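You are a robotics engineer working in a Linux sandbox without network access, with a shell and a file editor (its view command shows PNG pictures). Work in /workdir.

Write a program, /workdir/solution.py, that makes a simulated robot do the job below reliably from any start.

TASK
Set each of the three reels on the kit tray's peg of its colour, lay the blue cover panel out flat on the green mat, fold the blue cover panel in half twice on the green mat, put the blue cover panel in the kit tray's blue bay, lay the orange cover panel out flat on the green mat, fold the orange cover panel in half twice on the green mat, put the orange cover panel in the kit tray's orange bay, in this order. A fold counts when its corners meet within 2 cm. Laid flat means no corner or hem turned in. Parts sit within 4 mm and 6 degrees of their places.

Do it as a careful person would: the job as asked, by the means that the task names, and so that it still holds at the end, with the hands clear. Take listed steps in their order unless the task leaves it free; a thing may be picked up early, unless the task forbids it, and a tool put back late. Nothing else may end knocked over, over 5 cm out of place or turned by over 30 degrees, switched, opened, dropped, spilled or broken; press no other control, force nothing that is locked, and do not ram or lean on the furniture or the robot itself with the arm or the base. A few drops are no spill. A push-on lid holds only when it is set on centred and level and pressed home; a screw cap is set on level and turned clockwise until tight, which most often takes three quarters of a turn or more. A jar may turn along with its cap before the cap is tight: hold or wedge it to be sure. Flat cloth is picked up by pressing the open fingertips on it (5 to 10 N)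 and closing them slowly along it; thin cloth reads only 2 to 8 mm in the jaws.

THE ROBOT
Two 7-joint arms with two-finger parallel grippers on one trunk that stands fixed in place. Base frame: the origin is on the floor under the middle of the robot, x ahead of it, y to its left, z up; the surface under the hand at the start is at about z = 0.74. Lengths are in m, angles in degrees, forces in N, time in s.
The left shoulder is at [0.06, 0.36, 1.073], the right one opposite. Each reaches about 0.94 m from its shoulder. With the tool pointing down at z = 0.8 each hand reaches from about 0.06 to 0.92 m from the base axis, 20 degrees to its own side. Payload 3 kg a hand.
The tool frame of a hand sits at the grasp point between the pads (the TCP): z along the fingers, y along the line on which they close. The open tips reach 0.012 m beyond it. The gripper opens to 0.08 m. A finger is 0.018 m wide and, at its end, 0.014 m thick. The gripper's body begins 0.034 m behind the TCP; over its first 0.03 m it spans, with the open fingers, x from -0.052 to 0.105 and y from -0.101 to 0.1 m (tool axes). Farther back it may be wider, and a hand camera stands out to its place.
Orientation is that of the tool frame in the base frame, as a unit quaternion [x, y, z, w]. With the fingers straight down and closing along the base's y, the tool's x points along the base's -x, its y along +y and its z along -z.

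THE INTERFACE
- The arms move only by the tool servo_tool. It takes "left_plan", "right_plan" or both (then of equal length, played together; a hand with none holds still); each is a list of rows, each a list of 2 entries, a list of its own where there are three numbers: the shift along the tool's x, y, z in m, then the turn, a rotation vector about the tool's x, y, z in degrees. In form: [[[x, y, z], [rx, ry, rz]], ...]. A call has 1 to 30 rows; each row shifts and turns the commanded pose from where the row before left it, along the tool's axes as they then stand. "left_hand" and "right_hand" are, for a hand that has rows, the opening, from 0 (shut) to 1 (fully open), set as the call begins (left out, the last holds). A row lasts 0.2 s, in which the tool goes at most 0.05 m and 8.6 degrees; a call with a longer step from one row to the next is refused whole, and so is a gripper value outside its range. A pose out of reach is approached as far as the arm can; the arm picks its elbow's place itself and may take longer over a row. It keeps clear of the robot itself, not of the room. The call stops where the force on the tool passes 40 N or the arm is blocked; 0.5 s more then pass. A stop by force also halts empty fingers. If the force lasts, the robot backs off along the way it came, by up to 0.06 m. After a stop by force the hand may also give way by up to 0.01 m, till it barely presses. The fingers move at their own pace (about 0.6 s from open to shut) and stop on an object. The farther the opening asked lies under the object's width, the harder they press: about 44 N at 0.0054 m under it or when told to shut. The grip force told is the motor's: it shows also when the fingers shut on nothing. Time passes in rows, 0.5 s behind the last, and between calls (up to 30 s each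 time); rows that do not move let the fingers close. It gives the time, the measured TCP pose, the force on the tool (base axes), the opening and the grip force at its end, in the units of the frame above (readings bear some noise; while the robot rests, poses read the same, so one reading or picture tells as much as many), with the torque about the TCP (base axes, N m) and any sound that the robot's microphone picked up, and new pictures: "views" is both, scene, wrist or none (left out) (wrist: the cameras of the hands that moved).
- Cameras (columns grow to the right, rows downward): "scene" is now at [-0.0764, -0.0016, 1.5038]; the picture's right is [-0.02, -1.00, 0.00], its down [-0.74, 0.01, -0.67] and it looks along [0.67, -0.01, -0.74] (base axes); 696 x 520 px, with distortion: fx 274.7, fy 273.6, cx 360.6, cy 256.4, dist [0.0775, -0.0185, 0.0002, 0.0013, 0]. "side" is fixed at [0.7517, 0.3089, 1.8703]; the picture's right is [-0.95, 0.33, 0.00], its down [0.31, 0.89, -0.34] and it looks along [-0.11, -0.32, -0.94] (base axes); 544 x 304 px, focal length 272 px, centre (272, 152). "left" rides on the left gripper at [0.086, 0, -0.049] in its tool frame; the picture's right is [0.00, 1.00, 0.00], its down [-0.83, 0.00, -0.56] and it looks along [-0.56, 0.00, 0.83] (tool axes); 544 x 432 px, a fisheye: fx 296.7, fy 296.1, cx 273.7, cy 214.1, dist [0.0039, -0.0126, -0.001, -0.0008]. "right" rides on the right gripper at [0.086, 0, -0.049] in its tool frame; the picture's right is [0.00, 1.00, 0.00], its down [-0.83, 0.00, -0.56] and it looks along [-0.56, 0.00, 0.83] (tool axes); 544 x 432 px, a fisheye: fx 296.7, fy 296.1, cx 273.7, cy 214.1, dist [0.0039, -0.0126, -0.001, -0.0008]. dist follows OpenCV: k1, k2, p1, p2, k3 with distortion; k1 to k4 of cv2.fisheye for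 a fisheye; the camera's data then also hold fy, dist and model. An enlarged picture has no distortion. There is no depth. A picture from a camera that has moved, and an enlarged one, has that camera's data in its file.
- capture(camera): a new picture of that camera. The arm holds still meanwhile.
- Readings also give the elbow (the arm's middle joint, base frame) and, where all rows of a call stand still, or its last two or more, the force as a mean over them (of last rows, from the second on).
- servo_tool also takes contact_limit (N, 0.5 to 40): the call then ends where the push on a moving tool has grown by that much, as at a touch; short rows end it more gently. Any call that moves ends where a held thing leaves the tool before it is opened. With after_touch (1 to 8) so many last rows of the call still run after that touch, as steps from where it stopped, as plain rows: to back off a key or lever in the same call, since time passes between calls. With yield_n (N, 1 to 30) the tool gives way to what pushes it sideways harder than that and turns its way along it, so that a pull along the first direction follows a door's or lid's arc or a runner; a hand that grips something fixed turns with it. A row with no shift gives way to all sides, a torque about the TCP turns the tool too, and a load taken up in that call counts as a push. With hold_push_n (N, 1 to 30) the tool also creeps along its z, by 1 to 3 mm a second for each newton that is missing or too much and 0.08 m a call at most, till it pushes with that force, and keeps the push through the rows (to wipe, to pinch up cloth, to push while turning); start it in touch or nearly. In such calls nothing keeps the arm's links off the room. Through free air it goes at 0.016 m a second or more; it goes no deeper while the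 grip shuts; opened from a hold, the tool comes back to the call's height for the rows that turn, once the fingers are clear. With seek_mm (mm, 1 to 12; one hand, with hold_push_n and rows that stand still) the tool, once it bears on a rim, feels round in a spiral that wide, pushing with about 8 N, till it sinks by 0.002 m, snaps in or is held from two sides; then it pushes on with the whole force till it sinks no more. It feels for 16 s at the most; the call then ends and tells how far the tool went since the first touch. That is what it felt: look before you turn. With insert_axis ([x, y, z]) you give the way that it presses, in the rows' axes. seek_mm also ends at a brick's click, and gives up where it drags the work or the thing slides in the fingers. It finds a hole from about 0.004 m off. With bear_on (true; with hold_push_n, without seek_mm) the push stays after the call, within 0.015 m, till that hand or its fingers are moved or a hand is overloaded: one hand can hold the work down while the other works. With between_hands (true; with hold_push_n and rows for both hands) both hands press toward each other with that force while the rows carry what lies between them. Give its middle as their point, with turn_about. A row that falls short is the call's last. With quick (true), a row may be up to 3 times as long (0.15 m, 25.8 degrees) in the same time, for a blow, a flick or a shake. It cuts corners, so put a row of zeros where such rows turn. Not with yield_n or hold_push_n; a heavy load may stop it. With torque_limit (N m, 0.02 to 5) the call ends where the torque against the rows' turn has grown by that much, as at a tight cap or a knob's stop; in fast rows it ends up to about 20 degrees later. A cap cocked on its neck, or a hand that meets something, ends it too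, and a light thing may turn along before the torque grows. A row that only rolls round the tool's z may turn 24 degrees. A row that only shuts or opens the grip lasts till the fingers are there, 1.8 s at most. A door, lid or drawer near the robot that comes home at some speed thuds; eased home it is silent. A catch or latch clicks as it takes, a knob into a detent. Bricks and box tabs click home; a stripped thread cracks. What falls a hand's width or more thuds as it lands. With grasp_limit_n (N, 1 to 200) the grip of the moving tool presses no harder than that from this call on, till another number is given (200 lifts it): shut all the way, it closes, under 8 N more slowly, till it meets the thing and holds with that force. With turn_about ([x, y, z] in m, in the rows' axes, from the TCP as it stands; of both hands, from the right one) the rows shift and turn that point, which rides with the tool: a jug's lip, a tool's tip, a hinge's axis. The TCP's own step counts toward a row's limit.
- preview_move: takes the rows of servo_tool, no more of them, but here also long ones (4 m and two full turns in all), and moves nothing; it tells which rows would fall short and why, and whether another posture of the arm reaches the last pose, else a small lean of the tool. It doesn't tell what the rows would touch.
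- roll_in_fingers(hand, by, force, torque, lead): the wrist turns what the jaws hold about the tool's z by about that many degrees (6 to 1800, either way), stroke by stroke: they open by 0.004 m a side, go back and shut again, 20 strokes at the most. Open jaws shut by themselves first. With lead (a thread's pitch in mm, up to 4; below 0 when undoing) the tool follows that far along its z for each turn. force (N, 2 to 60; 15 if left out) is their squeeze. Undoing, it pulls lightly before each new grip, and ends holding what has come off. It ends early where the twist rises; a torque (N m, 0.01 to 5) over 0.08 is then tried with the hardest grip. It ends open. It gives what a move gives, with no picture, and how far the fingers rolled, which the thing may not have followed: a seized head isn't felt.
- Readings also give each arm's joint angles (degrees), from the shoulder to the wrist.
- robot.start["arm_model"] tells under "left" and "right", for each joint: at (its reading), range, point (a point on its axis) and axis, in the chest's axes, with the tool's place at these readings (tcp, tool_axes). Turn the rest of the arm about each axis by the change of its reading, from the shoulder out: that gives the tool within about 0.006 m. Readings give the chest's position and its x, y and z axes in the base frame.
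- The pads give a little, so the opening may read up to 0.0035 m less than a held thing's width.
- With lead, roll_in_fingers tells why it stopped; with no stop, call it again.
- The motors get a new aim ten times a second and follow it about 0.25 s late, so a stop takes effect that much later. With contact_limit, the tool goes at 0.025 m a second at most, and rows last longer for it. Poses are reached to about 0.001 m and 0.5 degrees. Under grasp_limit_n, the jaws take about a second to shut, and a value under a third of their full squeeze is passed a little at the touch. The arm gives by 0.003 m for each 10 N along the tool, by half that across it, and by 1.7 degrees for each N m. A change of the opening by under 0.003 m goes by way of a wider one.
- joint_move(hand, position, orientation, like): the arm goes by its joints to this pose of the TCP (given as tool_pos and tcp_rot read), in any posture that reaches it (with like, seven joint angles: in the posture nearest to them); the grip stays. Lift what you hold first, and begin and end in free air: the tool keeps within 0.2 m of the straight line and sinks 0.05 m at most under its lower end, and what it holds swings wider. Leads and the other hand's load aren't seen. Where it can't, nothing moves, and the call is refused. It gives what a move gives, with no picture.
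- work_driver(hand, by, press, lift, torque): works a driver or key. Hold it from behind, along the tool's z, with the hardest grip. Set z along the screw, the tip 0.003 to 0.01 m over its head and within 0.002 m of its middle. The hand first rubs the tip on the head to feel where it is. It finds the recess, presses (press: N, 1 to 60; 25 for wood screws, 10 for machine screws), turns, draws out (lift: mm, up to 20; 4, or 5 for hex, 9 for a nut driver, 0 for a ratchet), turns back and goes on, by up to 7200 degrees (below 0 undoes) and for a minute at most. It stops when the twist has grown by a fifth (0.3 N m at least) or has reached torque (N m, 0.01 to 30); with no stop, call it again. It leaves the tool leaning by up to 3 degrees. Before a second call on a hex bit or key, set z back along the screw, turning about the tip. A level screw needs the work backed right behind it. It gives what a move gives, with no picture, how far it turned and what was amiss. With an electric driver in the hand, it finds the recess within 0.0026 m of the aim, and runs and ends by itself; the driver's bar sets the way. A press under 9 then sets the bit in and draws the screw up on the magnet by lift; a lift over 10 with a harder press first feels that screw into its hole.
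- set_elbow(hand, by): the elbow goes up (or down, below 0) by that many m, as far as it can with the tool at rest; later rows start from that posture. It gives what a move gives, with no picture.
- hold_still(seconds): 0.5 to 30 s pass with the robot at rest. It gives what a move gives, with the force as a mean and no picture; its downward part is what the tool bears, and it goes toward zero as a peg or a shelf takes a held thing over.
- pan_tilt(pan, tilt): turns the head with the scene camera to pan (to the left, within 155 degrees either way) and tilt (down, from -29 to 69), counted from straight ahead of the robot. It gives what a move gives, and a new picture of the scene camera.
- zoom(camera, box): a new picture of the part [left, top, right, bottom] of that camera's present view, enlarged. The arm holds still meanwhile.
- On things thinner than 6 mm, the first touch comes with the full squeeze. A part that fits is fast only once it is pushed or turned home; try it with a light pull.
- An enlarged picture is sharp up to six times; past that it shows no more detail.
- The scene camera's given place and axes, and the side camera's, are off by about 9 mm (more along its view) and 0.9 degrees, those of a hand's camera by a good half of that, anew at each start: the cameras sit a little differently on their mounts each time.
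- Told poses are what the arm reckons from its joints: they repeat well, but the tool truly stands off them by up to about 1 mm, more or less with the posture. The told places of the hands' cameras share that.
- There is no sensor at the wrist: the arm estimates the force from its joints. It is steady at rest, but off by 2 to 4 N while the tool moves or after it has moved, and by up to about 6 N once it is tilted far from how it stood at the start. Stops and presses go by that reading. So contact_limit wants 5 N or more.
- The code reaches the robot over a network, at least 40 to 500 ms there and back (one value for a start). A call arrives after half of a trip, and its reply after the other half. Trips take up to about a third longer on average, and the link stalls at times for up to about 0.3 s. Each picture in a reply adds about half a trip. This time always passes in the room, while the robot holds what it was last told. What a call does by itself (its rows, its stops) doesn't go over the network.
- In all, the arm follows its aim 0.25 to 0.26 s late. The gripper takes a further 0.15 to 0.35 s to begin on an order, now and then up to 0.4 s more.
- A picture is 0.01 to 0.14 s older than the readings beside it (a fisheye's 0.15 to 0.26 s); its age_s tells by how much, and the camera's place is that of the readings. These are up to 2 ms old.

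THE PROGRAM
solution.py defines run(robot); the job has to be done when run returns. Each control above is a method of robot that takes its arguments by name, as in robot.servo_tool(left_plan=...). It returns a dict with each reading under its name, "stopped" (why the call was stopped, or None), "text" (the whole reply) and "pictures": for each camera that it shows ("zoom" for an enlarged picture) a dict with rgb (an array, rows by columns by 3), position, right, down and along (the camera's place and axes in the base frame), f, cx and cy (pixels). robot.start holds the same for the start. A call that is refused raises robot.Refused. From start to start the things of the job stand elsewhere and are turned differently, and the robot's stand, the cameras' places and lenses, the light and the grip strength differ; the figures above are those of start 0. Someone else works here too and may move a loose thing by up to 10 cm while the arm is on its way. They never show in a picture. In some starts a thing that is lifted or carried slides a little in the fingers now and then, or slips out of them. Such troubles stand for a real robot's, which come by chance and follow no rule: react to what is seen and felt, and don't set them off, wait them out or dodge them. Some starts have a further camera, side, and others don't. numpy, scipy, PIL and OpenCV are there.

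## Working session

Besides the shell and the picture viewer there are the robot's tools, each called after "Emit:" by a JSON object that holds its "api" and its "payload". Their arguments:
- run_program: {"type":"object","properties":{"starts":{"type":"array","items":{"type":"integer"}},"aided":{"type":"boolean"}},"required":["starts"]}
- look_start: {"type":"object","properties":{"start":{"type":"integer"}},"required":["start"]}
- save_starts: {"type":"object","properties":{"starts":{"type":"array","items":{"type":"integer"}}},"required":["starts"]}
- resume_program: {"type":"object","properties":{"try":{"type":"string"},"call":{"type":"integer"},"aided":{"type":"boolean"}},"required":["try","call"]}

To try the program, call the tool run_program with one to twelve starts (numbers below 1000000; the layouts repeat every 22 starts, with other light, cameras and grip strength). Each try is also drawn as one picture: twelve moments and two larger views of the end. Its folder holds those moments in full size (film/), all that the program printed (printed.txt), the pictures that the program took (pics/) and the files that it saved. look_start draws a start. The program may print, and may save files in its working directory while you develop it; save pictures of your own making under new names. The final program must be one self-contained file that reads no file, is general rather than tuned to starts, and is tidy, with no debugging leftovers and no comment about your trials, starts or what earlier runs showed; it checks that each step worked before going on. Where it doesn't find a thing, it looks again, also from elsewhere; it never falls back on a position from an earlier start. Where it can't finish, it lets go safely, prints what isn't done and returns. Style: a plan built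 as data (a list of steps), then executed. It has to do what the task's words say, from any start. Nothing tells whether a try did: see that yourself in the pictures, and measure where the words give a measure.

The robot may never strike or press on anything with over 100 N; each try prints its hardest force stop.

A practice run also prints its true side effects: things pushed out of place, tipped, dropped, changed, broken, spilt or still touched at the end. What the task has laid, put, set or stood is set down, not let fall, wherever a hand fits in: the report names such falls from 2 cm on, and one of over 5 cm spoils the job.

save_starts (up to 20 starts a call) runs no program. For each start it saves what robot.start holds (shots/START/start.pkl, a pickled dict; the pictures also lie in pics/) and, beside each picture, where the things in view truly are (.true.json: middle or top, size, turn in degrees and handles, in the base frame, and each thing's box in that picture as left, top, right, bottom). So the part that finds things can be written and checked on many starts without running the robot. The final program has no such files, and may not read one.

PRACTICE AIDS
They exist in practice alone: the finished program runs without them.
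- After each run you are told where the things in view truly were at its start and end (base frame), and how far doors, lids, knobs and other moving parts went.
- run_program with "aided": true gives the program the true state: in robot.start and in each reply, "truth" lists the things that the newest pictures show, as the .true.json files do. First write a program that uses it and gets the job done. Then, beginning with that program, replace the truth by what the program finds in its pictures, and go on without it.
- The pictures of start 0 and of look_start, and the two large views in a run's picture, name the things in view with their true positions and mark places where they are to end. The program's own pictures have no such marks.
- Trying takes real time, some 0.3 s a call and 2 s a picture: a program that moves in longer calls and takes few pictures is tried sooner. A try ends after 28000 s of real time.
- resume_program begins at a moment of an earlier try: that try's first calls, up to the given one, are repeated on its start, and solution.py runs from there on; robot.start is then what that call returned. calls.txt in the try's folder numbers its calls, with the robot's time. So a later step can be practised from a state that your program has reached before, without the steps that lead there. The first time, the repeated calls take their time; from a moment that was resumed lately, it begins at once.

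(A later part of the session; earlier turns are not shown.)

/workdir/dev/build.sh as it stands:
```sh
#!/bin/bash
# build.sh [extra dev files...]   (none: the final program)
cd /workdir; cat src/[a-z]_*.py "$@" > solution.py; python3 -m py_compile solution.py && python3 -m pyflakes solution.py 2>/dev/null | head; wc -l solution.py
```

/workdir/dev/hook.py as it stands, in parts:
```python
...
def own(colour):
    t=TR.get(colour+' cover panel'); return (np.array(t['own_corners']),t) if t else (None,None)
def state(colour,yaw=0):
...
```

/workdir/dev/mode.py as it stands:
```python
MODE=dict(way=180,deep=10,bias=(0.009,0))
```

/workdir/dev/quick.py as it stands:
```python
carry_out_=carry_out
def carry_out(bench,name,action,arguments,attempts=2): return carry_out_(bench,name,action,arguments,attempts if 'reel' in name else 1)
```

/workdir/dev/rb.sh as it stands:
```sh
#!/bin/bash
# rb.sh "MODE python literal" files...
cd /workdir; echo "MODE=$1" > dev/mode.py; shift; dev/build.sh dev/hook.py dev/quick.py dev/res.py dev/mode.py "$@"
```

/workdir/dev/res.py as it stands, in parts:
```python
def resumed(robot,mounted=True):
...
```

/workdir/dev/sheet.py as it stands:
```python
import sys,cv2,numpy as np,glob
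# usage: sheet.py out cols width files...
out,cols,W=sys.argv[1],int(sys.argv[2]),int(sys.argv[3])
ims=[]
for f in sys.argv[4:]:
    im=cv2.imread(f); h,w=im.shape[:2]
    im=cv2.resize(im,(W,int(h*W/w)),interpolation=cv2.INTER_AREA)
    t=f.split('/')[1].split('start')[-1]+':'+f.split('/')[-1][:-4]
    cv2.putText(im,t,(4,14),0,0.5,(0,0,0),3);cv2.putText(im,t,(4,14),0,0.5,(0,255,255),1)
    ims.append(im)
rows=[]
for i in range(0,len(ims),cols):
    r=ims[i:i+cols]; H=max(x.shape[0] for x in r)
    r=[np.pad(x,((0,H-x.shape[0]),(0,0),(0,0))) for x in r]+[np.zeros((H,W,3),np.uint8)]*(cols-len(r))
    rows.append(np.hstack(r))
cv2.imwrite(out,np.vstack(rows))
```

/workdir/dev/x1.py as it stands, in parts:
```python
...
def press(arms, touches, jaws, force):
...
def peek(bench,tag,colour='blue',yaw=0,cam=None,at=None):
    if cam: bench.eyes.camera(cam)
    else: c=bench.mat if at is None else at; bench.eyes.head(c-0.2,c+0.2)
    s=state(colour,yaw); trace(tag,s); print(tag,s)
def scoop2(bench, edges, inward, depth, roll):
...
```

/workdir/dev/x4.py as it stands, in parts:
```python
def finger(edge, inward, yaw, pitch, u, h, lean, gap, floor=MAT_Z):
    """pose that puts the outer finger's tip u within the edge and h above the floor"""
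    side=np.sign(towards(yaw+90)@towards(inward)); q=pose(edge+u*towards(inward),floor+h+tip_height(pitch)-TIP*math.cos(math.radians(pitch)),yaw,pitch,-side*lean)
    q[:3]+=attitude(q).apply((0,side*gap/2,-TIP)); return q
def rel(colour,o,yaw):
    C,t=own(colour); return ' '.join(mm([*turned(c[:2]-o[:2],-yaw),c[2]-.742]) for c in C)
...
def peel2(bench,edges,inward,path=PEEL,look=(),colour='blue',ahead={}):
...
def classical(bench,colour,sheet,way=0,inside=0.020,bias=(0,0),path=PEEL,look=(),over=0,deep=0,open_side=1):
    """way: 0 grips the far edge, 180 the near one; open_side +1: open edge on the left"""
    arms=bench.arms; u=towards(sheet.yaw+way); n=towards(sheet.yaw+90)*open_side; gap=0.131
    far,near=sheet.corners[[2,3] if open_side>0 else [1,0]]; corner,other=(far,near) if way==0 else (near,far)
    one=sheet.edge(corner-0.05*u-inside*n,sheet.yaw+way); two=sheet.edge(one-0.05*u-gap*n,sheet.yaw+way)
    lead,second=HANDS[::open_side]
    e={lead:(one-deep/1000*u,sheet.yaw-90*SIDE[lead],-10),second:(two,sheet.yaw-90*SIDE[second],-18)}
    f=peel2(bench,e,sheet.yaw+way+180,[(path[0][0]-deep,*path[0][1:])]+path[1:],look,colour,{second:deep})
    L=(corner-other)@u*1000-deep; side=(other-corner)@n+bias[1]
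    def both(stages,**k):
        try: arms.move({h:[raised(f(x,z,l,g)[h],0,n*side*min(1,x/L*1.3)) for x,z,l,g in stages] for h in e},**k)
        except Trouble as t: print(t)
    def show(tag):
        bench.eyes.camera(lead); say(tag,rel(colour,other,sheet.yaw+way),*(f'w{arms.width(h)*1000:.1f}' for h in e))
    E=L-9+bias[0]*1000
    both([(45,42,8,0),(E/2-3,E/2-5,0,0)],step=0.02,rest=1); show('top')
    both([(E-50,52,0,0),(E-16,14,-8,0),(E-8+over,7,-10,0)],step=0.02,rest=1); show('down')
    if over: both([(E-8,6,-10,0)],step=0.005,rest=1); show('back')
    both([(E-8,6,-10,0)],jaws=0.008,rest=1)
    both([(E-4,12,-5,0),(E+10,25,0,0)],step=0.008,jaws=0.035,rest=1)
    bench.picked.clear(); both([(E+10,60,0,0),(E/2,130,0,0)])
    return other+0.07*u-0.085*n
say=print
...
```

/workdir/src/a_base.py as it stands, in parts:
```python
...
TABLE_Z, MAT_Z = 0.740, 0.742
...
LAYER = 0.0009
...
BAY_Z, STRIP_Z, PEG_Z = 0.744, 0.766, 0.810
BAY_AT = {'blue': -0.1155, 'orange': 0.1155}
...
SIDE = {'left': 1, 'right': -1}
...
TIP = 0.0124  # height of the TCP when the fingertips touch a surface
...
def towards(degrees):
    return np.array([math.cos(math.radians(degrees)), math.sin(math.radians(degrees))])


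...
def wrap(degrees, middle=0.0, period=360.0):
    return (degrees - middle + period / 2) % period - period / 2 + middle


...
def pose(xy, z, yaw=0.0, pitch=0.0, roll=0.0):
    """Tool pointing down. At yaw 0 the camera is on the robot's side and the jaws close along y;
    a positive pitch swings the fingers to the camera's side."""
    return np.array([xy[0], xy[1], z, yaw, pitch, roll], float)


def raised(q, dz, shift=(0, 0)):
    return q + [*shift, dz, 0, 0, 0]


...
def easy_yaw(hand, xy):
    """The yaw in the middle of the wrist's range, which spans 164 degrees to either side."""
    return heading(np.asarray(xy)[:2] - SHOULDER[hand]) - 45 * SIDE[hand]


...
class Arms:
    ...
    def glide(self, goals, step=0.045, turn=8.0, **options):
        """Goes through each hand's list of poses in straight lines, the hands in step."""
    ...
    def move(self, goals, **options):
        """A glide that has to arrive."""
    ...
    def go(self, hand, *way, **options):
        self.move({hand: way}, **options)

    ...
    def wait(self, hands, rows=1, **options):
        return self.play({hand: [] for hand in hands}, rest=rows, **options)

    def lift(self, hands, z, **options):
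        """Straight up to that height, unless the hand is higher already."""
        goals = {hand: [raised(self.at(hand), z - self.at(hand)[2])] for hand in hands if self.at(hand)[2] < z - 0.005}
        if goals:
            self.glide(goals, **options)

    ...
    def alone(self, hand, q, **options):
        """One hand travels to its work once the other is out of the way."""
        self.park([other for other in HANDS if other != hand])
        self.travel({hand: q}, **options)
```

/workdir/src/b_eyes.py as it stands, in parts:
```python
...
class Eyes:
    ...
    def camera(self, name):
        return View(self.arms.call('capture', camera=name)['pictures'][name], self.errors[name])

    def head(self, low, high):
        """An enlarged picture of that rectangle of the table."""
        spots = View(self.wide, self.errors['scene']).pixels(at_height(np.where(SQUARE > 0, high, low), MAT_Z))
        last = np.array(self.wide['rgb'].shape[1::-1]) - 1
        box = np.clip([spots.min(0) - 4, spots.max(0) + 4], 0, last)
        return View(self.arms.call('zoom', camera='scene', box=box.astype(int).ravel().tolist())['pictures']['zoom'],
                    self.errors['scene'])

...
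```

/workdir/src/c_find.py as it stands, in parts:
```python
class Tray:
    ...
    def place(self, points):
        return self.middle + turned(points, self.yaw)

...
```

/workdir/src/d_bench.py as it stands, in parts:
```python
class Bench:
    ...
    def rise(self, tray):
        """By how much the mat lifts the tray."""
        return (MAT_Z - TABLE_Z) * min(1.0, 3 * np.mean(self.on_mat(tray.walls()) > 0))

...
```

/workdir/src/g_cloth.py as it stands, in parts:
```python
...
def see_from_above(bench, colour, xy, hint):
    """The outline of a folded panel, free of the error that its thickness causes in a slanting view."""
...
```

Emit:
{"api": "resume_program", "payload": {"try": "047_start62", "call": 112, "aided": true}}

```text
start 62: the program ran to its end; ended at 204 s after 34 calls; force stops 0; side effects: none; picture: runs/057_start62/film.png
truly, at the start (base frame, m): kit tray middle [0.573, -0.461, 0.775], turned 93.0 degrees; orange thread reel middle [0.721, -0.237, 0.765], turned -95.0 degrees; blue thread reel middle [0.789, -0.08, 0.765], turned 156.0 degrees; elastic reel middle [0.707, -0.064, 0.757], turned -94.0 degrees; blue cover panel middle [0.401, 0.231, 0.738], its own corners [[0.272, 0.398, 0.693], [0.281, 0.058, 0.713], [0.547, 0.068, 0.742], [0.524, 0.409, 0.741]], 98% lying open; green mat top [0.49, -0.085, 0.742], turned -90.0 degrees; kit tray's blue bay top [0.688, -0.454, 0.744], turned 93.0 degrees; orange cover panel middle [0.664, 0.266, 0.741], its own corners [[0.789, 0.074, 0.74], [0.827, 0.413, 0.74], [0.548, 0.452, 0.741], [0.51, 0.113, 0.743]], 100% lying open; kit tray's orange bay top [0.458, -0.467, 0.744], turned 93.0 degrees
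truly, at the end (base frame, m): kit tray middle [0.573, -0.461, 0.775], turned 93.0 degrees; orange thread reel middle [0.568, -0.383, 0.791], turned -102.0 degrees; blue thread reel middle [0.577, -0.539, 0.791], turned 153.0 degrees; elastic reel middle [0.573, -0.462, 0.783], turned 10.0 degrees; blue cover panel middle [0.567, -0.07, 0.748], its own corners [[0.624, 0.006, 0.755], [0.503, -0.094, 0.765], [0.628, 0.004, 0.742], [0.596, 0.028, 0.744]], 28% lying open; green mat top [0.49, -0.085, 0.742], turned -90.0 degrees; kit tray's blue bay top [0.689, -0.454, 0.744], turned 93.0 degrees; orange cover panel middle [0.766, 0.299, 0.74], its own corners [[0.918, 0.127, 0.74], [0.905, 0.468, 0.74], [0.623, 0.464, 0.741], [0.636, 0.125, 0.74]], 100% lying open; kit tray's orange bay top [0.458, -0.468, 0.744], turned 93.0 degrees
b H near -9,4 far -9,1 ang -0.2 top12
(20, 5, 10, 44) 24,19,3 -1,14,1 281,18,0 272,19,2 F3 w44.1 F-1 w44.1
shut 21,8,1 -1,15,1 279,15,0 248,39,1 F3 w2.3 F-1 w3.0
top 143,16,130 177,108,26 0,3,0 32,-21,1 w2.3 w3.0
down 10,12,2 123,103,24 0,3,0 33,-21,3 w2.3 w3.4
b F open 0.28 134,92,13 13,-8,23 138,90,0 106,114,2 top32
```

```bash
cd /workdir; cat runs/057_start62/trace.txt | cut -c1-400; rm -f dev/s.png; python3 dev/sheet.py dev/s.png 4 400 $(ls runs/057_start62/my_*.png | tail -7)
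```

```text
[3 t167 w6] above blue @-2,10 yaw -0.4 size 302,178 area 0.508 | H near -9,4 far -9,1 ang -0.2 top12
[9 t176 w18] press l:-136,79,14 y-90 r0.47 F4 w44.1 r:-125,-58,16 y90 r0.37 F2 w43.7 Ml 0.26>0.23 F0 3.2 roll -2.11 Mr 0.14>0.18 F0 -1.2 roll 2.14
[9 t176 w18] dz -0,0
[21 t189 w49] peeled l:-125,80,19 y-90 r0.48 F3 w2.3 r:-123,-59,19 y90 r0.38 F-1 w3.0
[33 t204 w91] above blue @84,16 yaw -0.4 size 157,189 area 0.271 | F open 0.28 134,92,13 13,-8,23 138,90,0 106,114,2 top32
```

View /workdir/dev/s.png

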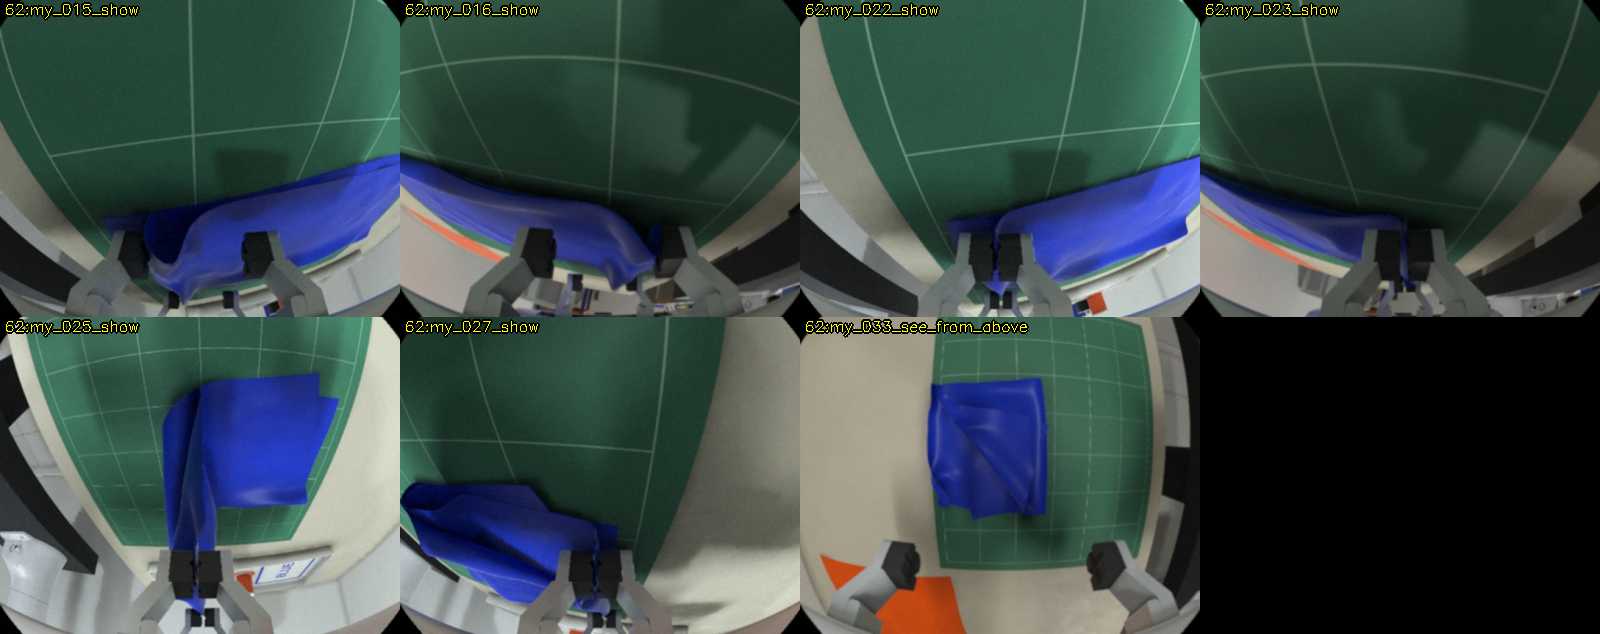

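```bash
cd /workdir; sed -i "s/sheet.yaw-90\*SIDE\[lead\],-10),second:(two,sheet.yaw-90\*SIDE\[second\],-18)/sheet.yaw-90*SIDE[lead],0),second:(two,sheet.yaw-90*SIDE[second],-26)/" dev/x4.py; dev/rb.sh "dict(way=180,deep=10,bias=(0.009,0))" dev/x1.py dev/x4.py
```

```text
1281 solution.py
```

Emit:
{"api": "resume_program", "payload": {"try": "047_start62", "call": 112, "aided": true}}

```text
start 62: the program ran to its end; ended at 203 s after 33 calls; force stops 0; side effects: none; picture: runs/058_start62/film.png
truly, at the start (base frame, m): kit tray middle [0.573, -0.461, 0.775], turned 93.0 degrees; orange thread reel middle [0.721, -0.237, 0.765], turned -95.0 degrees; blue thread reel middle [0.789, -0.08, 0.765], turned 156.0 degrees; elastic reel middle [0.707, -0.064, 0.757], turned -94.0 degrees; blue cover panel middle [0.401, 0.231, 0.738], its own corners [[0.272, 0.398, 0.693], [0.281, 0.058, 0.713], [0.547, 0.068, 0.742], [0.524, 0.409, 0.741]], 98% lying open; green mat top [0.49, -0.085, 0.742], turned -90.0 degrees; kit tray's blue bay top [0.688, -0.454, 0.744], turned 93.0 degrees; orange cover panel middle [0.664, 0.266, 0.741], its own corners [[0.789, 0.074, 0.74], [0.827, 0.413, 0.74], [0.548, 0.452, 0.741], [0.51, 0.113, 0.743]], 100% lying open; kit tray's orange bay top [0.458, -0.467, 0.744], turned 93.0 degrees
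truly, at the end (base frame, m): kit tray middle [0.573, -0.461, 0.775], turned 93.0 degrees; orange thread reel middle [0.568, -0.383, 0.791], turned -102.0 degrees; blue thread reel middle [0.577, -0.539, 0.791], turned 153.0 degrees; elastic reel middle [0.573, -0.462, 0.783], turned 10.0 degrees; blue cover panel middle [0.566, -0.078, 0.748], its own corners [[0.645, 0.003, 0.767], [0.489, -0.116, 0.763], [0.626, 0.004, 0.742], [0.602, 0.02, 0.744]], 29% lying open; green mat top [0.49, -0.085, 0.742], turned -90.0 degrees; kit tray's blue bay top [0.689, -0.454, 0.744], turned 93.0 degrees; orange cover panel middle [0.766, 0.299, 0.74], its own corners [[0.918, 0.127, 0.74], [0.905, 0.468, 0.74], [0.623, 0.464, 0.741], [0.636, 0.125, 0.74]], 100% lying open; kit tray's orange bay top [0.458, -0.468, 0.744], turned 93.0 degrees
b H near -9,4 far -9,1 ang -0.2 top12
(20, 5, 10, 44) 20,20,10 -1,15,1 281,18,0 272,19,2 F3 w44.1 F-0 w44.1
shut 19,15,6 -2,17,2 278,15,0 255,30,2 F1 w2.3 F1 w2.3
top 144,4,136 165,121,14 1,3,0 25,-12,2 w2.3 w2.3
down 9,6,8 139,124,22 2,3,0 27,-13,2 w2.3 w3.4
b F open 0.29 155,89,25 -1,-30,21 136,90,0 112,106,2 top37
```

```bash
cd /workdir; cat runs/058_start62/trace.txt | cut -c1-400; rm -f dev/s.png; python3 dev/sheet.py dev/s.png 4 400 $(ls runs/058_start62/my_*.png | tail -7)
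```

```text
[3 t167 w5] above blue @-2,10 yaw -0.4 size 302,178 area 0.508 | H near -9,4 far -9,1 ang -0.2 top12
[8 t175 w15] press l:-136,76,13 y-90 r0.47 F6 w44.1 r:-124,-60,16 y89 r0.37 F4 w44.1 Ml 0.15>0.21 F0 3.3 roll -1.95 Mr 0.04>-0.13 F0 -1.2 roll 2.03
[8 t175 w15] dz -0,0
[20 t188 w53] peeled l:-124,77,18 y-90 r0.48 F1 w2.3 r:-123,-60,19 y89 r0.37 F1 w2.3
[32 t203 w97] above blue @87,12 yaw 0.8 size 175,185 area 0.280 | F open 0.29 155,89,25 -1,-30,21 136,90,0 112,106,2 top37
```

View /workdir/dev/s.png

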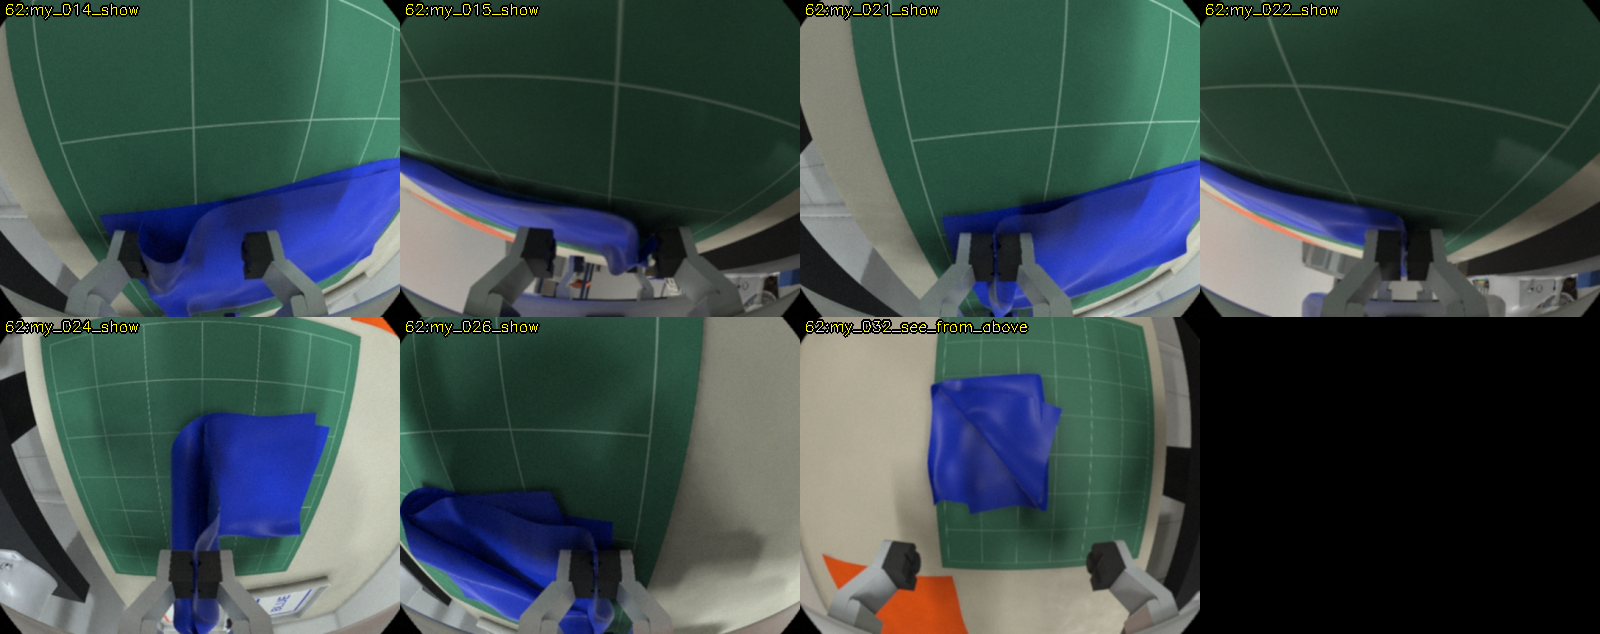

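```bash
cd /workdir
tail -3 runs/055_start62/calls.txt
cat > dev/x6.py <<'EOF'


def poke(bench,hand,spot,way,dist,layers=1,force=4):
    arms=bench.arms; yaw=wrap(way+90,easy_yaw(hand,spot),180); q=pose(spot,MAT_Z+TIP+layers*LAYER,yaw)
    arms.alone(hand,raised(q,0.1),jaws=0.002)
    press(arms,{hand:q},0.002,force); q=arms.at(hand)
    arms.glide({hand:[raised(q,0,dist*towards(way))]},step=0.003,rest=1); bench.eyes.camera(hand); say(' pushed',state('blue'))
    arms.go(hand,raised(arms.at(hand),0.1)); bench.eyes.camera(hand); say(' let',state('blue'))
SIDEPEEL=[(-8,0,2,50),(4,0,2,50),(7,4,4,50),(11,10,8,50),(18,17,10,50),(24,4,10,50)]
def stow3(bench,colour,packet,path=SIDEPEEL,shift=0.0,look=(4,5,'end'),scoop=0):
    arms=bench.arms; tray=bench.tray; side=np.sign(BAY_AT[colour]); way=packet.yaw-90
    edge=packet.edge(packet.middle+shift*towards(packet.yaw),way)
    cam=tray.yaw+90*side   # the camera faces away from the pegs
    end_yaw=cam+180
    out=min((tray.yaw,tray.yaw+180),key=lambda o:abs(wrap(o-way))); quarter=wrap(end_yaw-out)
    if scoop: scoop2(bench,{'right':(edge,way+quarter,0)},way+180,scoop,2.4); F=0.172-scoop; peek(bench,' held',colour,0,'right')
    else: peel2(bench,{'right':(edge,way+quarter,0)},way+180,path,look,colour); F=0.162
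    held=arms.at('right'); bay=tray.place((0,BAY_AT[colour]))+shift*towards(out+90); end=bay+(F-0.088)*towards(out)
    at=lambda back,up: pose(end-back*towards(out),BAY_Z+bench.rise(tray)+TIP+up,end_yaw)
    arms.go('right',pose(held[:2]-0.04*towards(way),0.80,held[3]),pose(held[:2]-0.12*towards(way),0.76+F,held[3]),pose(held[:2]-0.12*towards(way),0.83+F,held[3]),step=0.025,rest=1)
    peek(bench,' hang',colour,0,'right')
    arms.go('right',at(F+0.03,F+0.07),step=0.025)
    arms.go('right',at(F+0.03,F+0.03),at(F,F+0.008),at(F-0.04,F-0.02),at(0.03,0.04),at(0,0.008),step=0.018,rest=1); peek(bench,' down',colour,out+90,'right')
    arms.wait(['right'],1,jaws=0.01)
    arms.go('right',at(-0.004,0.012),at(-0.012,0.03),step=0.008,jaws=0.03)
    bench.picked.clear(); arms.lift(['right'],0.86)
    see_from_above(bench,colour,bay,out+90)
def run(robot):
    bench=resumed(robot); arms=bench.arms; colour='blue'
    packet=see_from_above(bench,colour,bench.mat+(-0.06,0.02),0); u=towards(packet.yaw); n=towards(packet.yaw+90)
    if MODE.pop('poke',0):
        C,_=own(colour); poke(bench,'left',C[0,:2]-0.006*u-0.016*n,packet.yaw,0.012)
        packet=see_from_above(bench,colour,packet.middle,0)
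    stow3(bench,colour,packet,**MODE)
EOF
dev/rb.sh "dict(poke=1)" dev/x1.py dev/x4.py dev/x6.py
```

```text
145 200.7 s servo_tool
146 202.1 s servo_tool
147 202.1 s capture
1315 solution.py
```

Emit:
{"api": "resume_program", "payload": {"try": "055_start62", "call": 146, "aided": true}}

```text
start 62: the program crashed; ended at 254 s after 41 calls; force stops 0; side effects: sk blue is still touched; picture: runs/059_start62/film.png
truly, at the start (base frame, m): kit tray middle [0.573, -0.461, 0.775], turned 93.0 degrees; orange thread reel middle [0.721, -0.237, 0.765], turned -95.0 degrees; blue thread reel middle [0.789, -0.08, 0.765], turned 156.0 degrees; elastic reel middle [0.707, -0.064, 0.757], turned -94.0 degrees; blue cover panel middle [0.401, 0.231, 0.738], its own corners [[0.272, 0.398, 0.693], [0.281, 0.058, 0.713], [0.547, 0.068, 0.742], [0.524, 0.409, 0.741]], 98% lying open; green mat top [0.49, -0.085, 0.742], turned -90.0 degrees; kit tray's blue bay top [0.688, -0.454, 0.744], turned 93.0 degrees; orange cover panel middle [0.664, 0.266, 0.741], its own corners [[0.789, 0.074, 0.74], [0.827, 0.413, 0.74], [0.548, 0.452, 0.741], [0.51, 0.113, 0.743]], 100% lying open; kit tray's orange bay top [0.458, -0.467, 0.744], turned 93.0 degrees
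truly, at the end (base frame, m): kit tray middle [0.573, -0.461, 0.775], turned 93.0 degrees; orange thread reel middle [0.568, -0.383, 0.791], turned -102.0 degrees; blue thread reel middle [0.577, -0.539, 0.791], turned 153.0 degrees; elastic reel middle [0.573, -0.462, 0.783], turned 10.0 degrees; blue cover panel middle [0.695, -0.474, 0.749], its own corners [[0.608, -0.403, 0.744], [0.632, -0.411, 0.744], [0.631, -0.393, 0.748], [0.627, -0.396, 0.744]], 26% lying open; green mat top [0.49, -0.085, 0.742], turned -90.0 degrees; kit tray's blue bay top [0.689, -0.454, 0.744], turned 93.0 degrees; orange cover panel middle [0.766, 0.299, 0.74], its own corners [[0.918, 0.127, 0.74], [0.905, 0.468, 0.74], [0.623, 0.464, 0.741], [0.636, 0.125, 0.74]], 100% lying open; kit tray's orange bay top [0.458, -0.468, 0.744], turned 93.0 degrees
b Q MAX 20 -13,1,0 7,-1,0 6,-1,3 2,1,1 top22
 pushed Q MAX 26 -13,1,0 6,-2,0 4,0,20 3,0,6 top22
 let Q MAX 25 -15,1,0 9,-4,0 5,1,3 1,1,1 top22
b Q MAX 25 -15,1,0 9,-4,0 5,1,3 1,1,1 top22
(18, 17, 10, 50) 169,79,0 163,55,0 178,50,3 171,62,1 F-0 w50.2
(24, 4, 10, 50) 169,79,0 163,55,0 178,50,3 171,62,1 F-0 w50.2
shut 163,79,0 162,56,0 164,55,3 164,63,1 F2 w2.7
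 hang Q MAX 25 -16,2,93 7,-7,93 6,5,96 2,0,91 top263
 down Q MAX 26 -17,-1,2 8,-9,2 6,7,5 3,3,2 top40
Traceback (most recent call last):
  File "solution.py", line 1315, in run
    stow3(bench,colour,packet,**MODE)
    ~~~~~^^^^^^^^^^^^^^^^^^^^^^^^^^^^
  File "solution.py", line 1306, in stow3
    arms.go('right',at(-0.004,0.012),at(-0.012,0.03),step=0.008,jaws=0.03)
    ~~~~~~~^^^^^^^^^^^^^^^^^^^^^^^^^^^^^^^^^^^^^^^^^^^^^^^^^^^^^^^^^^^^^^^
  File "solution.py", line 174, in go
    self.move({hand: way}, **options)
    ~~~~~~~~~^^^^^^^^^^^^^^^^^^^^^^^^
  File "solution.py", line 1104, in _move2
    try: _move(self,goals,**k)
         ~~~~~^^^^^^^^^^^^^^^^
  File "solution.py", line 168, in move
    raise Trouble('a move was ' + stopped)
<run_path>.Trouble: a move was stopped in row 2 (right hand): the arm was blocked (forearm on something outside); the commanded pose is now the measured one
```

```bash
cd /workdir; cat runs/059_start62/trace.txt | cut -c1-400; rm -f dev/s.png; python3 dev/sheet.py dev/s.png 4 400 $(ls runs/059_start62/my_*.png | tail -11)
```

```text
[3 t203 w86] above blue @-80,15 yaw 1.5 size 157,179 area 0.265 | Q MAX 20 -13,1,0 7,-1,0 6,-1,3 2,1,1 top22
[8 t212 w94] press l:-168,80,13 y-88 r0.45 F6 w2.3 Ml 0.32>0.24 F0 3.0 roll 0.08
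[16 t219 w109] above blue @-80,16 yaw 2.3 size 157,180 area 0.265 | Q MAX 25 -15,1,0 9,-4,0 5,1,3 1,1,1 top22
[20 t226 w116] press r:-77,-54,14 y182 r0.42 F1 w49.8 Mr 0.05>0.14 F0 0.6 roll 1.83
[20 t226 w116] dz 0
[32 t239 w162] peeled r:-78,-49,17 y182 r0.42 F2 w2.7
[35 t243 w180]  hang Q MAX 25 -16,2,93 7,-7,93 6,5,96 2,0,91 top263
[38 t252 w215]  down Q MAX 26 -17,-1,2 8,-9,2 6,7,5 3,3,2 top40
[40 t254 w224] STOP _move2 row 2 (right hand): the arm was blocked (forearm on something outside r:203,-441,22 y184 r0.65 F-0 w30.0
[40 t254 w224] MOVE a move was stopped in row 2 (right hand): the arm was blocked (forearm on something outside); the commanded pose is now the measured one r:203,-441,22 y184 r0.65 F-0 w30.0 time_s: 254.4 left_tool_pos: [0.5301, 0.235, 1.1697] left_tcp_rot: [0.575, 0.818, -0.002, 0.002] left_ft_force: [0.3, 2.1, 1.8] left_moment: [-0.38, 0.21, -0.06] left_gripper_width: 0.0798 left_grasp_force: 0
```

View /workdir/dev/s.png

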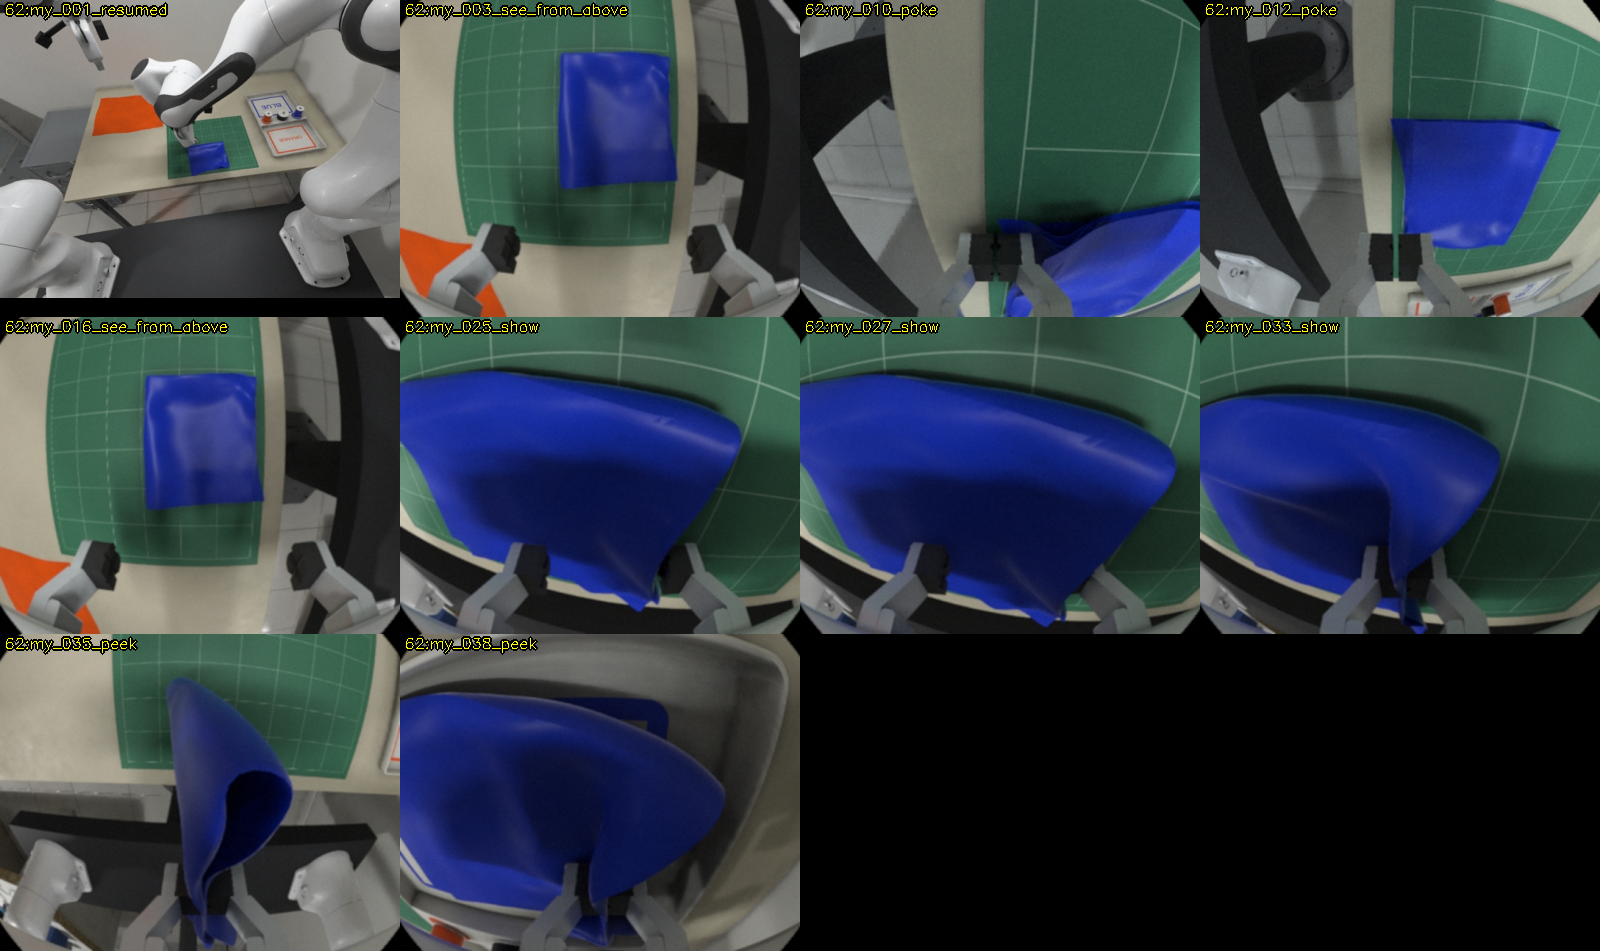

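```bash
cd /workdir
sed -n 128,136p runs/055_start62/calls.txt
cat > dev/x7.py <<'EOF'


def run(robot):
    bench=resumed(robot); arms=bench.arms; colour='blue'
    near=np.array([0.338,0.011]); n=np.array([0,1.]); u=np.array([1.,0])
    e={'left':(np.array([0.6305,arms.at('left')[1]]),-90.4,0),'right':(np.array([0.6345,arms.at('right')[1]-0.0038]),89.6,-18)}
    f=lambda h,x,z,l,y=0: raised(finger(e[h][0],179.6,e[h][1],e[h][2],x/1000,z/1000,l,0),0,n*y/1000)
    out=[]
    for leg in MODE:
        step=leg[0]; stages=leg[1:]
        try: arms.move({h:[f(h,*(s[SIDE[h]<0] if isinstance(s[0],tuple) else s)) for s in stages] for h in e},step=abs(step),rest=int(step>0))
        except Trouble as t: print(t)
        if step>0: bench.eyes.head(bench.mat-0.2,bench.mat+0.2); print(stages[-1],rel(colour,near,0))
    x,z,l=(stages[-1][0] if isinstance(stages[-1][0],tuple) else stages[-1])[:3]
    both=lambda st,**k: arms.move({h:[f(h,*s) for s in st] for h in e},**k)
    both([(x,z,l)],jaws=0.008,rest=1); both([(x+4,12,-5),(x+18,25,0)],step=0.008,jaws=0.035,rest=1); both([(x+18,60,0),(140,130,0)])
    bench.eyes.camera('left'); print(state(colour))
EOF
dev/rb.sh "[(0.02,(45,42,8),(100,100,0)),(0.02,(138,137,0)),(0.02,(165,113,0)),(0.02,(195,86,0)),(0.02,(225,59,0)),(0.02,(250,34,-4)),(0.02,(268,14,-8),(277,6,-10))]" dev/x1.py dev/x4.py dev/x7.py
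```

```text
128 180.9 s servo_tool
129 182.4 s servo_tool
130 183.4 s servo_tool
131 184.8 s servo_tool
132 185.8 s servo_tool
133 185.9 s capture
134 186.0 s capture
135 188.8 s servo_tool
136 188.9 s capture
1298 solution.py
```

Emit:
{"api": "resume_program", "payload": {"try": "055_start62", "call": 132, "aided": true}}

```text
start 62: the program ran to its end; ended at 203 s after 20 calls; force stops 0; side effects: none; picture: runs/060_start62/film.png
truly, at the start (base frame, m): kit tray middle [0.573, -0.461, 0.775], turned 93.0 degrees; orange thread reel middle [0.721, -0.237, 0.765], turned -95.0 degrees; blue thread reel middle [0.789, -0.08, 0.765], turned 156.0 degrees; elastic reel middle [0.707, -0.064, 0.757], turned -94.0 degrees; blue cover panel middle [0.401, 0.231, 0.738], its own corners [[0.272, 0.398, 0.693], [0.281, 0.058, 0.713], [0.547, 0.068, 0.742], [0.524, 0.409, 0.741]], 98% lying open; green mat top [0.49, -0.085, 0.742], turned -90.0 degrees; kit tray's blue bay top [0.688, -0.454, 0.744], turned 93.0 degrees; orange cover panel middle [0.664, 0.266, 0.741], its own corners [[0.789, 0.074, 0.74], [0.827, 0.413, 0.74], [0.548, 0.452, 0.741], [0.51, 0.113, 0.743]], 100% lying open; kit tray's orange bay top [0.458, -0.467, 0.744], turned 93.0 degrees
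truly, at the end (base frame, m): kit tray middle [0.573, -0.461, 0.775], turned 93.0 degrees; orange thread reel middle [0.568, -0.383, 0.791], turned -102.0 degrees; blue thread reel middle [0.577, -0.539, 0.791], turned 153.0 degrees; elastic reel middle [0.573, -0.462, 0.783], turned 10.0 degrees; blue cover panel middle [0.405, -0.072, 0.746], its own corners [[0.339, 0.014, 0.743], [0.348, 0.008, 0.742], [0.333, 0.001, 0.744], [0.331, 0.001, 0.743]], 27% lying open; green mat top [0.49, -0.085, 0.742], turned -90.0 degrees; kit tray's blue bay top [0.689, -0.454, 0.744], turned 93.0 degrees; orange cover panel middle [0.766, 0.299, 0.74], its own corners [[0.918, 0.127, 0.74], [0.905, 0.468, 0.74], [0.623, 0.464, 0.741], [0.636, 0.125, 0.74]], 100% lying open; kit tray's orange bay top [0.458, -0.468, 0.744], turned 93.0 degrees
(100, 100, 0) 3,4,1 10,-3,1 192,-6,111 192,-7,112
(138, 137, 0) 2,4,1 10,-3,1 154,-5,149 154,-6,150
(165, 113, 0) 2,4,1 10,-3,1 127,-6,124 127,-7,126
(195, 86, 0) 2,4,1 10,-3,1 98,-5,96 97,-6,98
(225, 59, 0) 2,4,1 10,-3,1 68,-6,70 68,-7,72
(250, 34, -4) 2,4,1 10,-3,1 41,-4,45 41,-5,47
(277, 6, -10) 1,4,2 10,-3,0 14,-6,16 13,-7,19
Q MAX 18 1,8,1 10,2,0 -5,-5,2 -7,-5,1 top24
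```

```bash
cd /workdir; sed -i "s/arms.at('right')\[1\]-0.0038/arms.at('right')[1]+0.0038-WIDE/" dev/x7.py; sed -i 's/^    for leg in MODE:/    for leg in MODE[1:]:/; s/^    near=np.array(\[0.338,0.011\])/    WIDE=MODE[0]\/1000; near=np.array([0.338,0.011])/' dev/x7.py; dev/rb.sh "[7.6,(0.02,(45,42,8),(138,137,0,4)),(0.02,(225,59,0,6),(258,16,-8,6),(267,6,-10,6))]" dev/x1.py dev/x4.py dev/x7.py
```

```text
1298 solution.py
```

Emit:
{"api": "resume_program", "payload": {"try": "055_start62", "call": 132, "aided": true}}

```text
start 62: the program ran to its end; ended at 198 s after 10 calls; force stops 0; side effects: none; picture: runs/061_start62/film.png
truly, at the start (base frame, m): kit tray middle [0.573, -0.461, 0.775], turned 93.0 degrees; orange thread reel middle [0.721, -0.237, 0.765], turned -95.0 degrees; blue thread reel middle [0.789, -0.08, 0.765], turned 156.0 degrees; elastic reel middle [0.707, -0.064, 0.757], turned -94.0 degrees; blue cover panel middle [0.401, 0.231, 0.738], its own corners [[0.272, 0.398, 0.693], [0.281, 0.058, 0.713], [0.547, 0.068, 0.742], [0.524, 0.409, 0.741]], 98% lying open; green mat top [0.49, -0.085, 0.742], turned -90.0 degrees; kit tray's blue bay top [0.688, -0.454, 0.744], turned 93.0 degrees; orange cover panel middle [0.664, 0.266, 0.741], its own corners [[0.789, 0.074, 0.74], [0.827, 0.413, 0.74], [0.548, 0.452, 0.741], [0.51, 0.113, 0.743]], 100% lying open; kit tray's orange bay top [0.458, -0.467, 0.744], turned 93.0 degrees
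truly, at the end (base frame, m): kit tray middle [0.573, -0.461, 0.775], turned 93.0 degrees; orange thread reel middle [0.568, -0.383, 0.791], turned -102.0 degrees; blue thread reel middle [0.577, -0.539, 0.791], turned 153.0 degrees; elastic reel middle [0.573, -0.462, 0.783], turned 10.0 degrees; blue cover panel middle [0.415, -0.071, 0.745], its own corners [[0.332, 0.01, 0.743], [0.348, 0.008, 0.742], [0.352, 0.005, 0.745], [0.347, 0.004, 0.744]], 27% lying open; green mat top [0.49, -0.085, 0.742], turned -90.0 degrees; kit tray's blue bay top [0.689, -0.454, 0.744], turned 93.0 degrees; orange cover panel middle [0.766, 0.299, 0.74], its own corners [[0.918, 0.127, 0.74], [0.905, 0.468, 0.74], [0.623, 0.464, 0.741], [0.636, 0.125, 0.74]], 100% lying open; kit tray's orange bay top [0.458, -0.468, 0.744], turned 93.0 degrees
(138, 137, 0, 4) -2,4,1 10,-3,0 154,-2,148 154,-3,150
(267, 6, -10, 6) -4,3,1 10,-3,0 24,1,15 23,0,18
Q MAX 21 -13,3,1 3,1,0 7,-2,3 2,-3,2 top20
```

```bash
cd /workdir; dev/rb.sh "[0,(0.02,(45,42,8),(138,137,0,0)),(0.02,(225,59,0,0),(258,16,-8,0),(267,6,-10,0))]" dev/x1.py dev/x4.py dev/x7.py
```

```text
1298 solution.py
```

Emit:
{"api": "resume_program", "payload": {"try": "055_start62", "call": 132, "aided": true}}

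```text
start 62: the program ran to its end; ended at 197 s after 10 calls; force stops 0; side effects: none; picture: runs/062_start62/film.png
truly, at the start (base frame, m): kit tray middle [0.573, -0.461, 0.775], turned 93.0 degrees; orange thread reel middle [0.721, -0.237, 0.765], turned -95.0 degrees; blue thread reel middle [0.789, -0.08, 0.765], turned 156.0 degrees; elastic reel middle [0.707, -0.064, 0.757], turned -94.0 degrees; blue cover panel middle [0.401, 0.231, 0.738], its own corners [[0.272, 0.398, 0.693], [0.281, 0.058, 0.713], [0.547, 0.068, 0.742], [0.524, 0.409, 0.741]], 98% lying open; green mat top [0.49, -0.085, 0.742], turned -90.0 degrees; kit tray's blue bay top [0.688, -0.454, 0.744], turned 93.0 degrees; orange cover panel middle [0.664, 0.266, 0.741], its own corners [[0.789, 0.074, 0.74], [0.827, 0.413, 0.74], [0.548, 0.452, 0.741], [0.51, 0.113, 0.743]], 100% lying open; kit tray's orange bay top [0.458, -0.467, 0.744], turned 93.0 degrees
truly, at the end (base frame, m): kit tray middle [0.573, -0.461, 0.775], turned 93.0 degrees; orange thread reel middle [0.568, -0.383, 0.791], turned -102.0 degrees; blue thread reel middle [0.577, -0.539, 0.791], turned 153.0 degrees; elastic reel middle [0.573, -0.462, 0.783], turned 10.0 degrees; blue cover panel middle [0.416, -0.071, 0.746], its own corners [[0.335, 0.014, 0.743], [0.348, 0.008, 0.742], [0.355, 0.006, 0.744], [0.349, 0.006, 0.744]], 27% lying open; green mat top [0.49, -0.085, 0.742], turned -90.0 degrees; kit tray's blue bay top [0.689, -0.454, 0.744], turned 93.0 degrees; orange cover panel middle [0.766, 0.299, 0.74], its own corners [[0.918, 0.127, 0.74], [0.905, 0.468, 0.74], [0.623, 0.464, 0.741], [0.636, 0.125, 0.74]], 100% lying open; kit tray's orange bay top [0.458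, -0.468, 0.744], turned 93.0 degrees
(138, 137, 0, 0) -1,3,1 10,-3,0 154,-6,148 154,-7,150
(267, 6, -10, 0) -3,3,4 10,-3,1 24,-5,15 24,-6,18
Q MAX 22 -12,6,1 1,-0,0 8,-2,2 2,-2,2 top22
```

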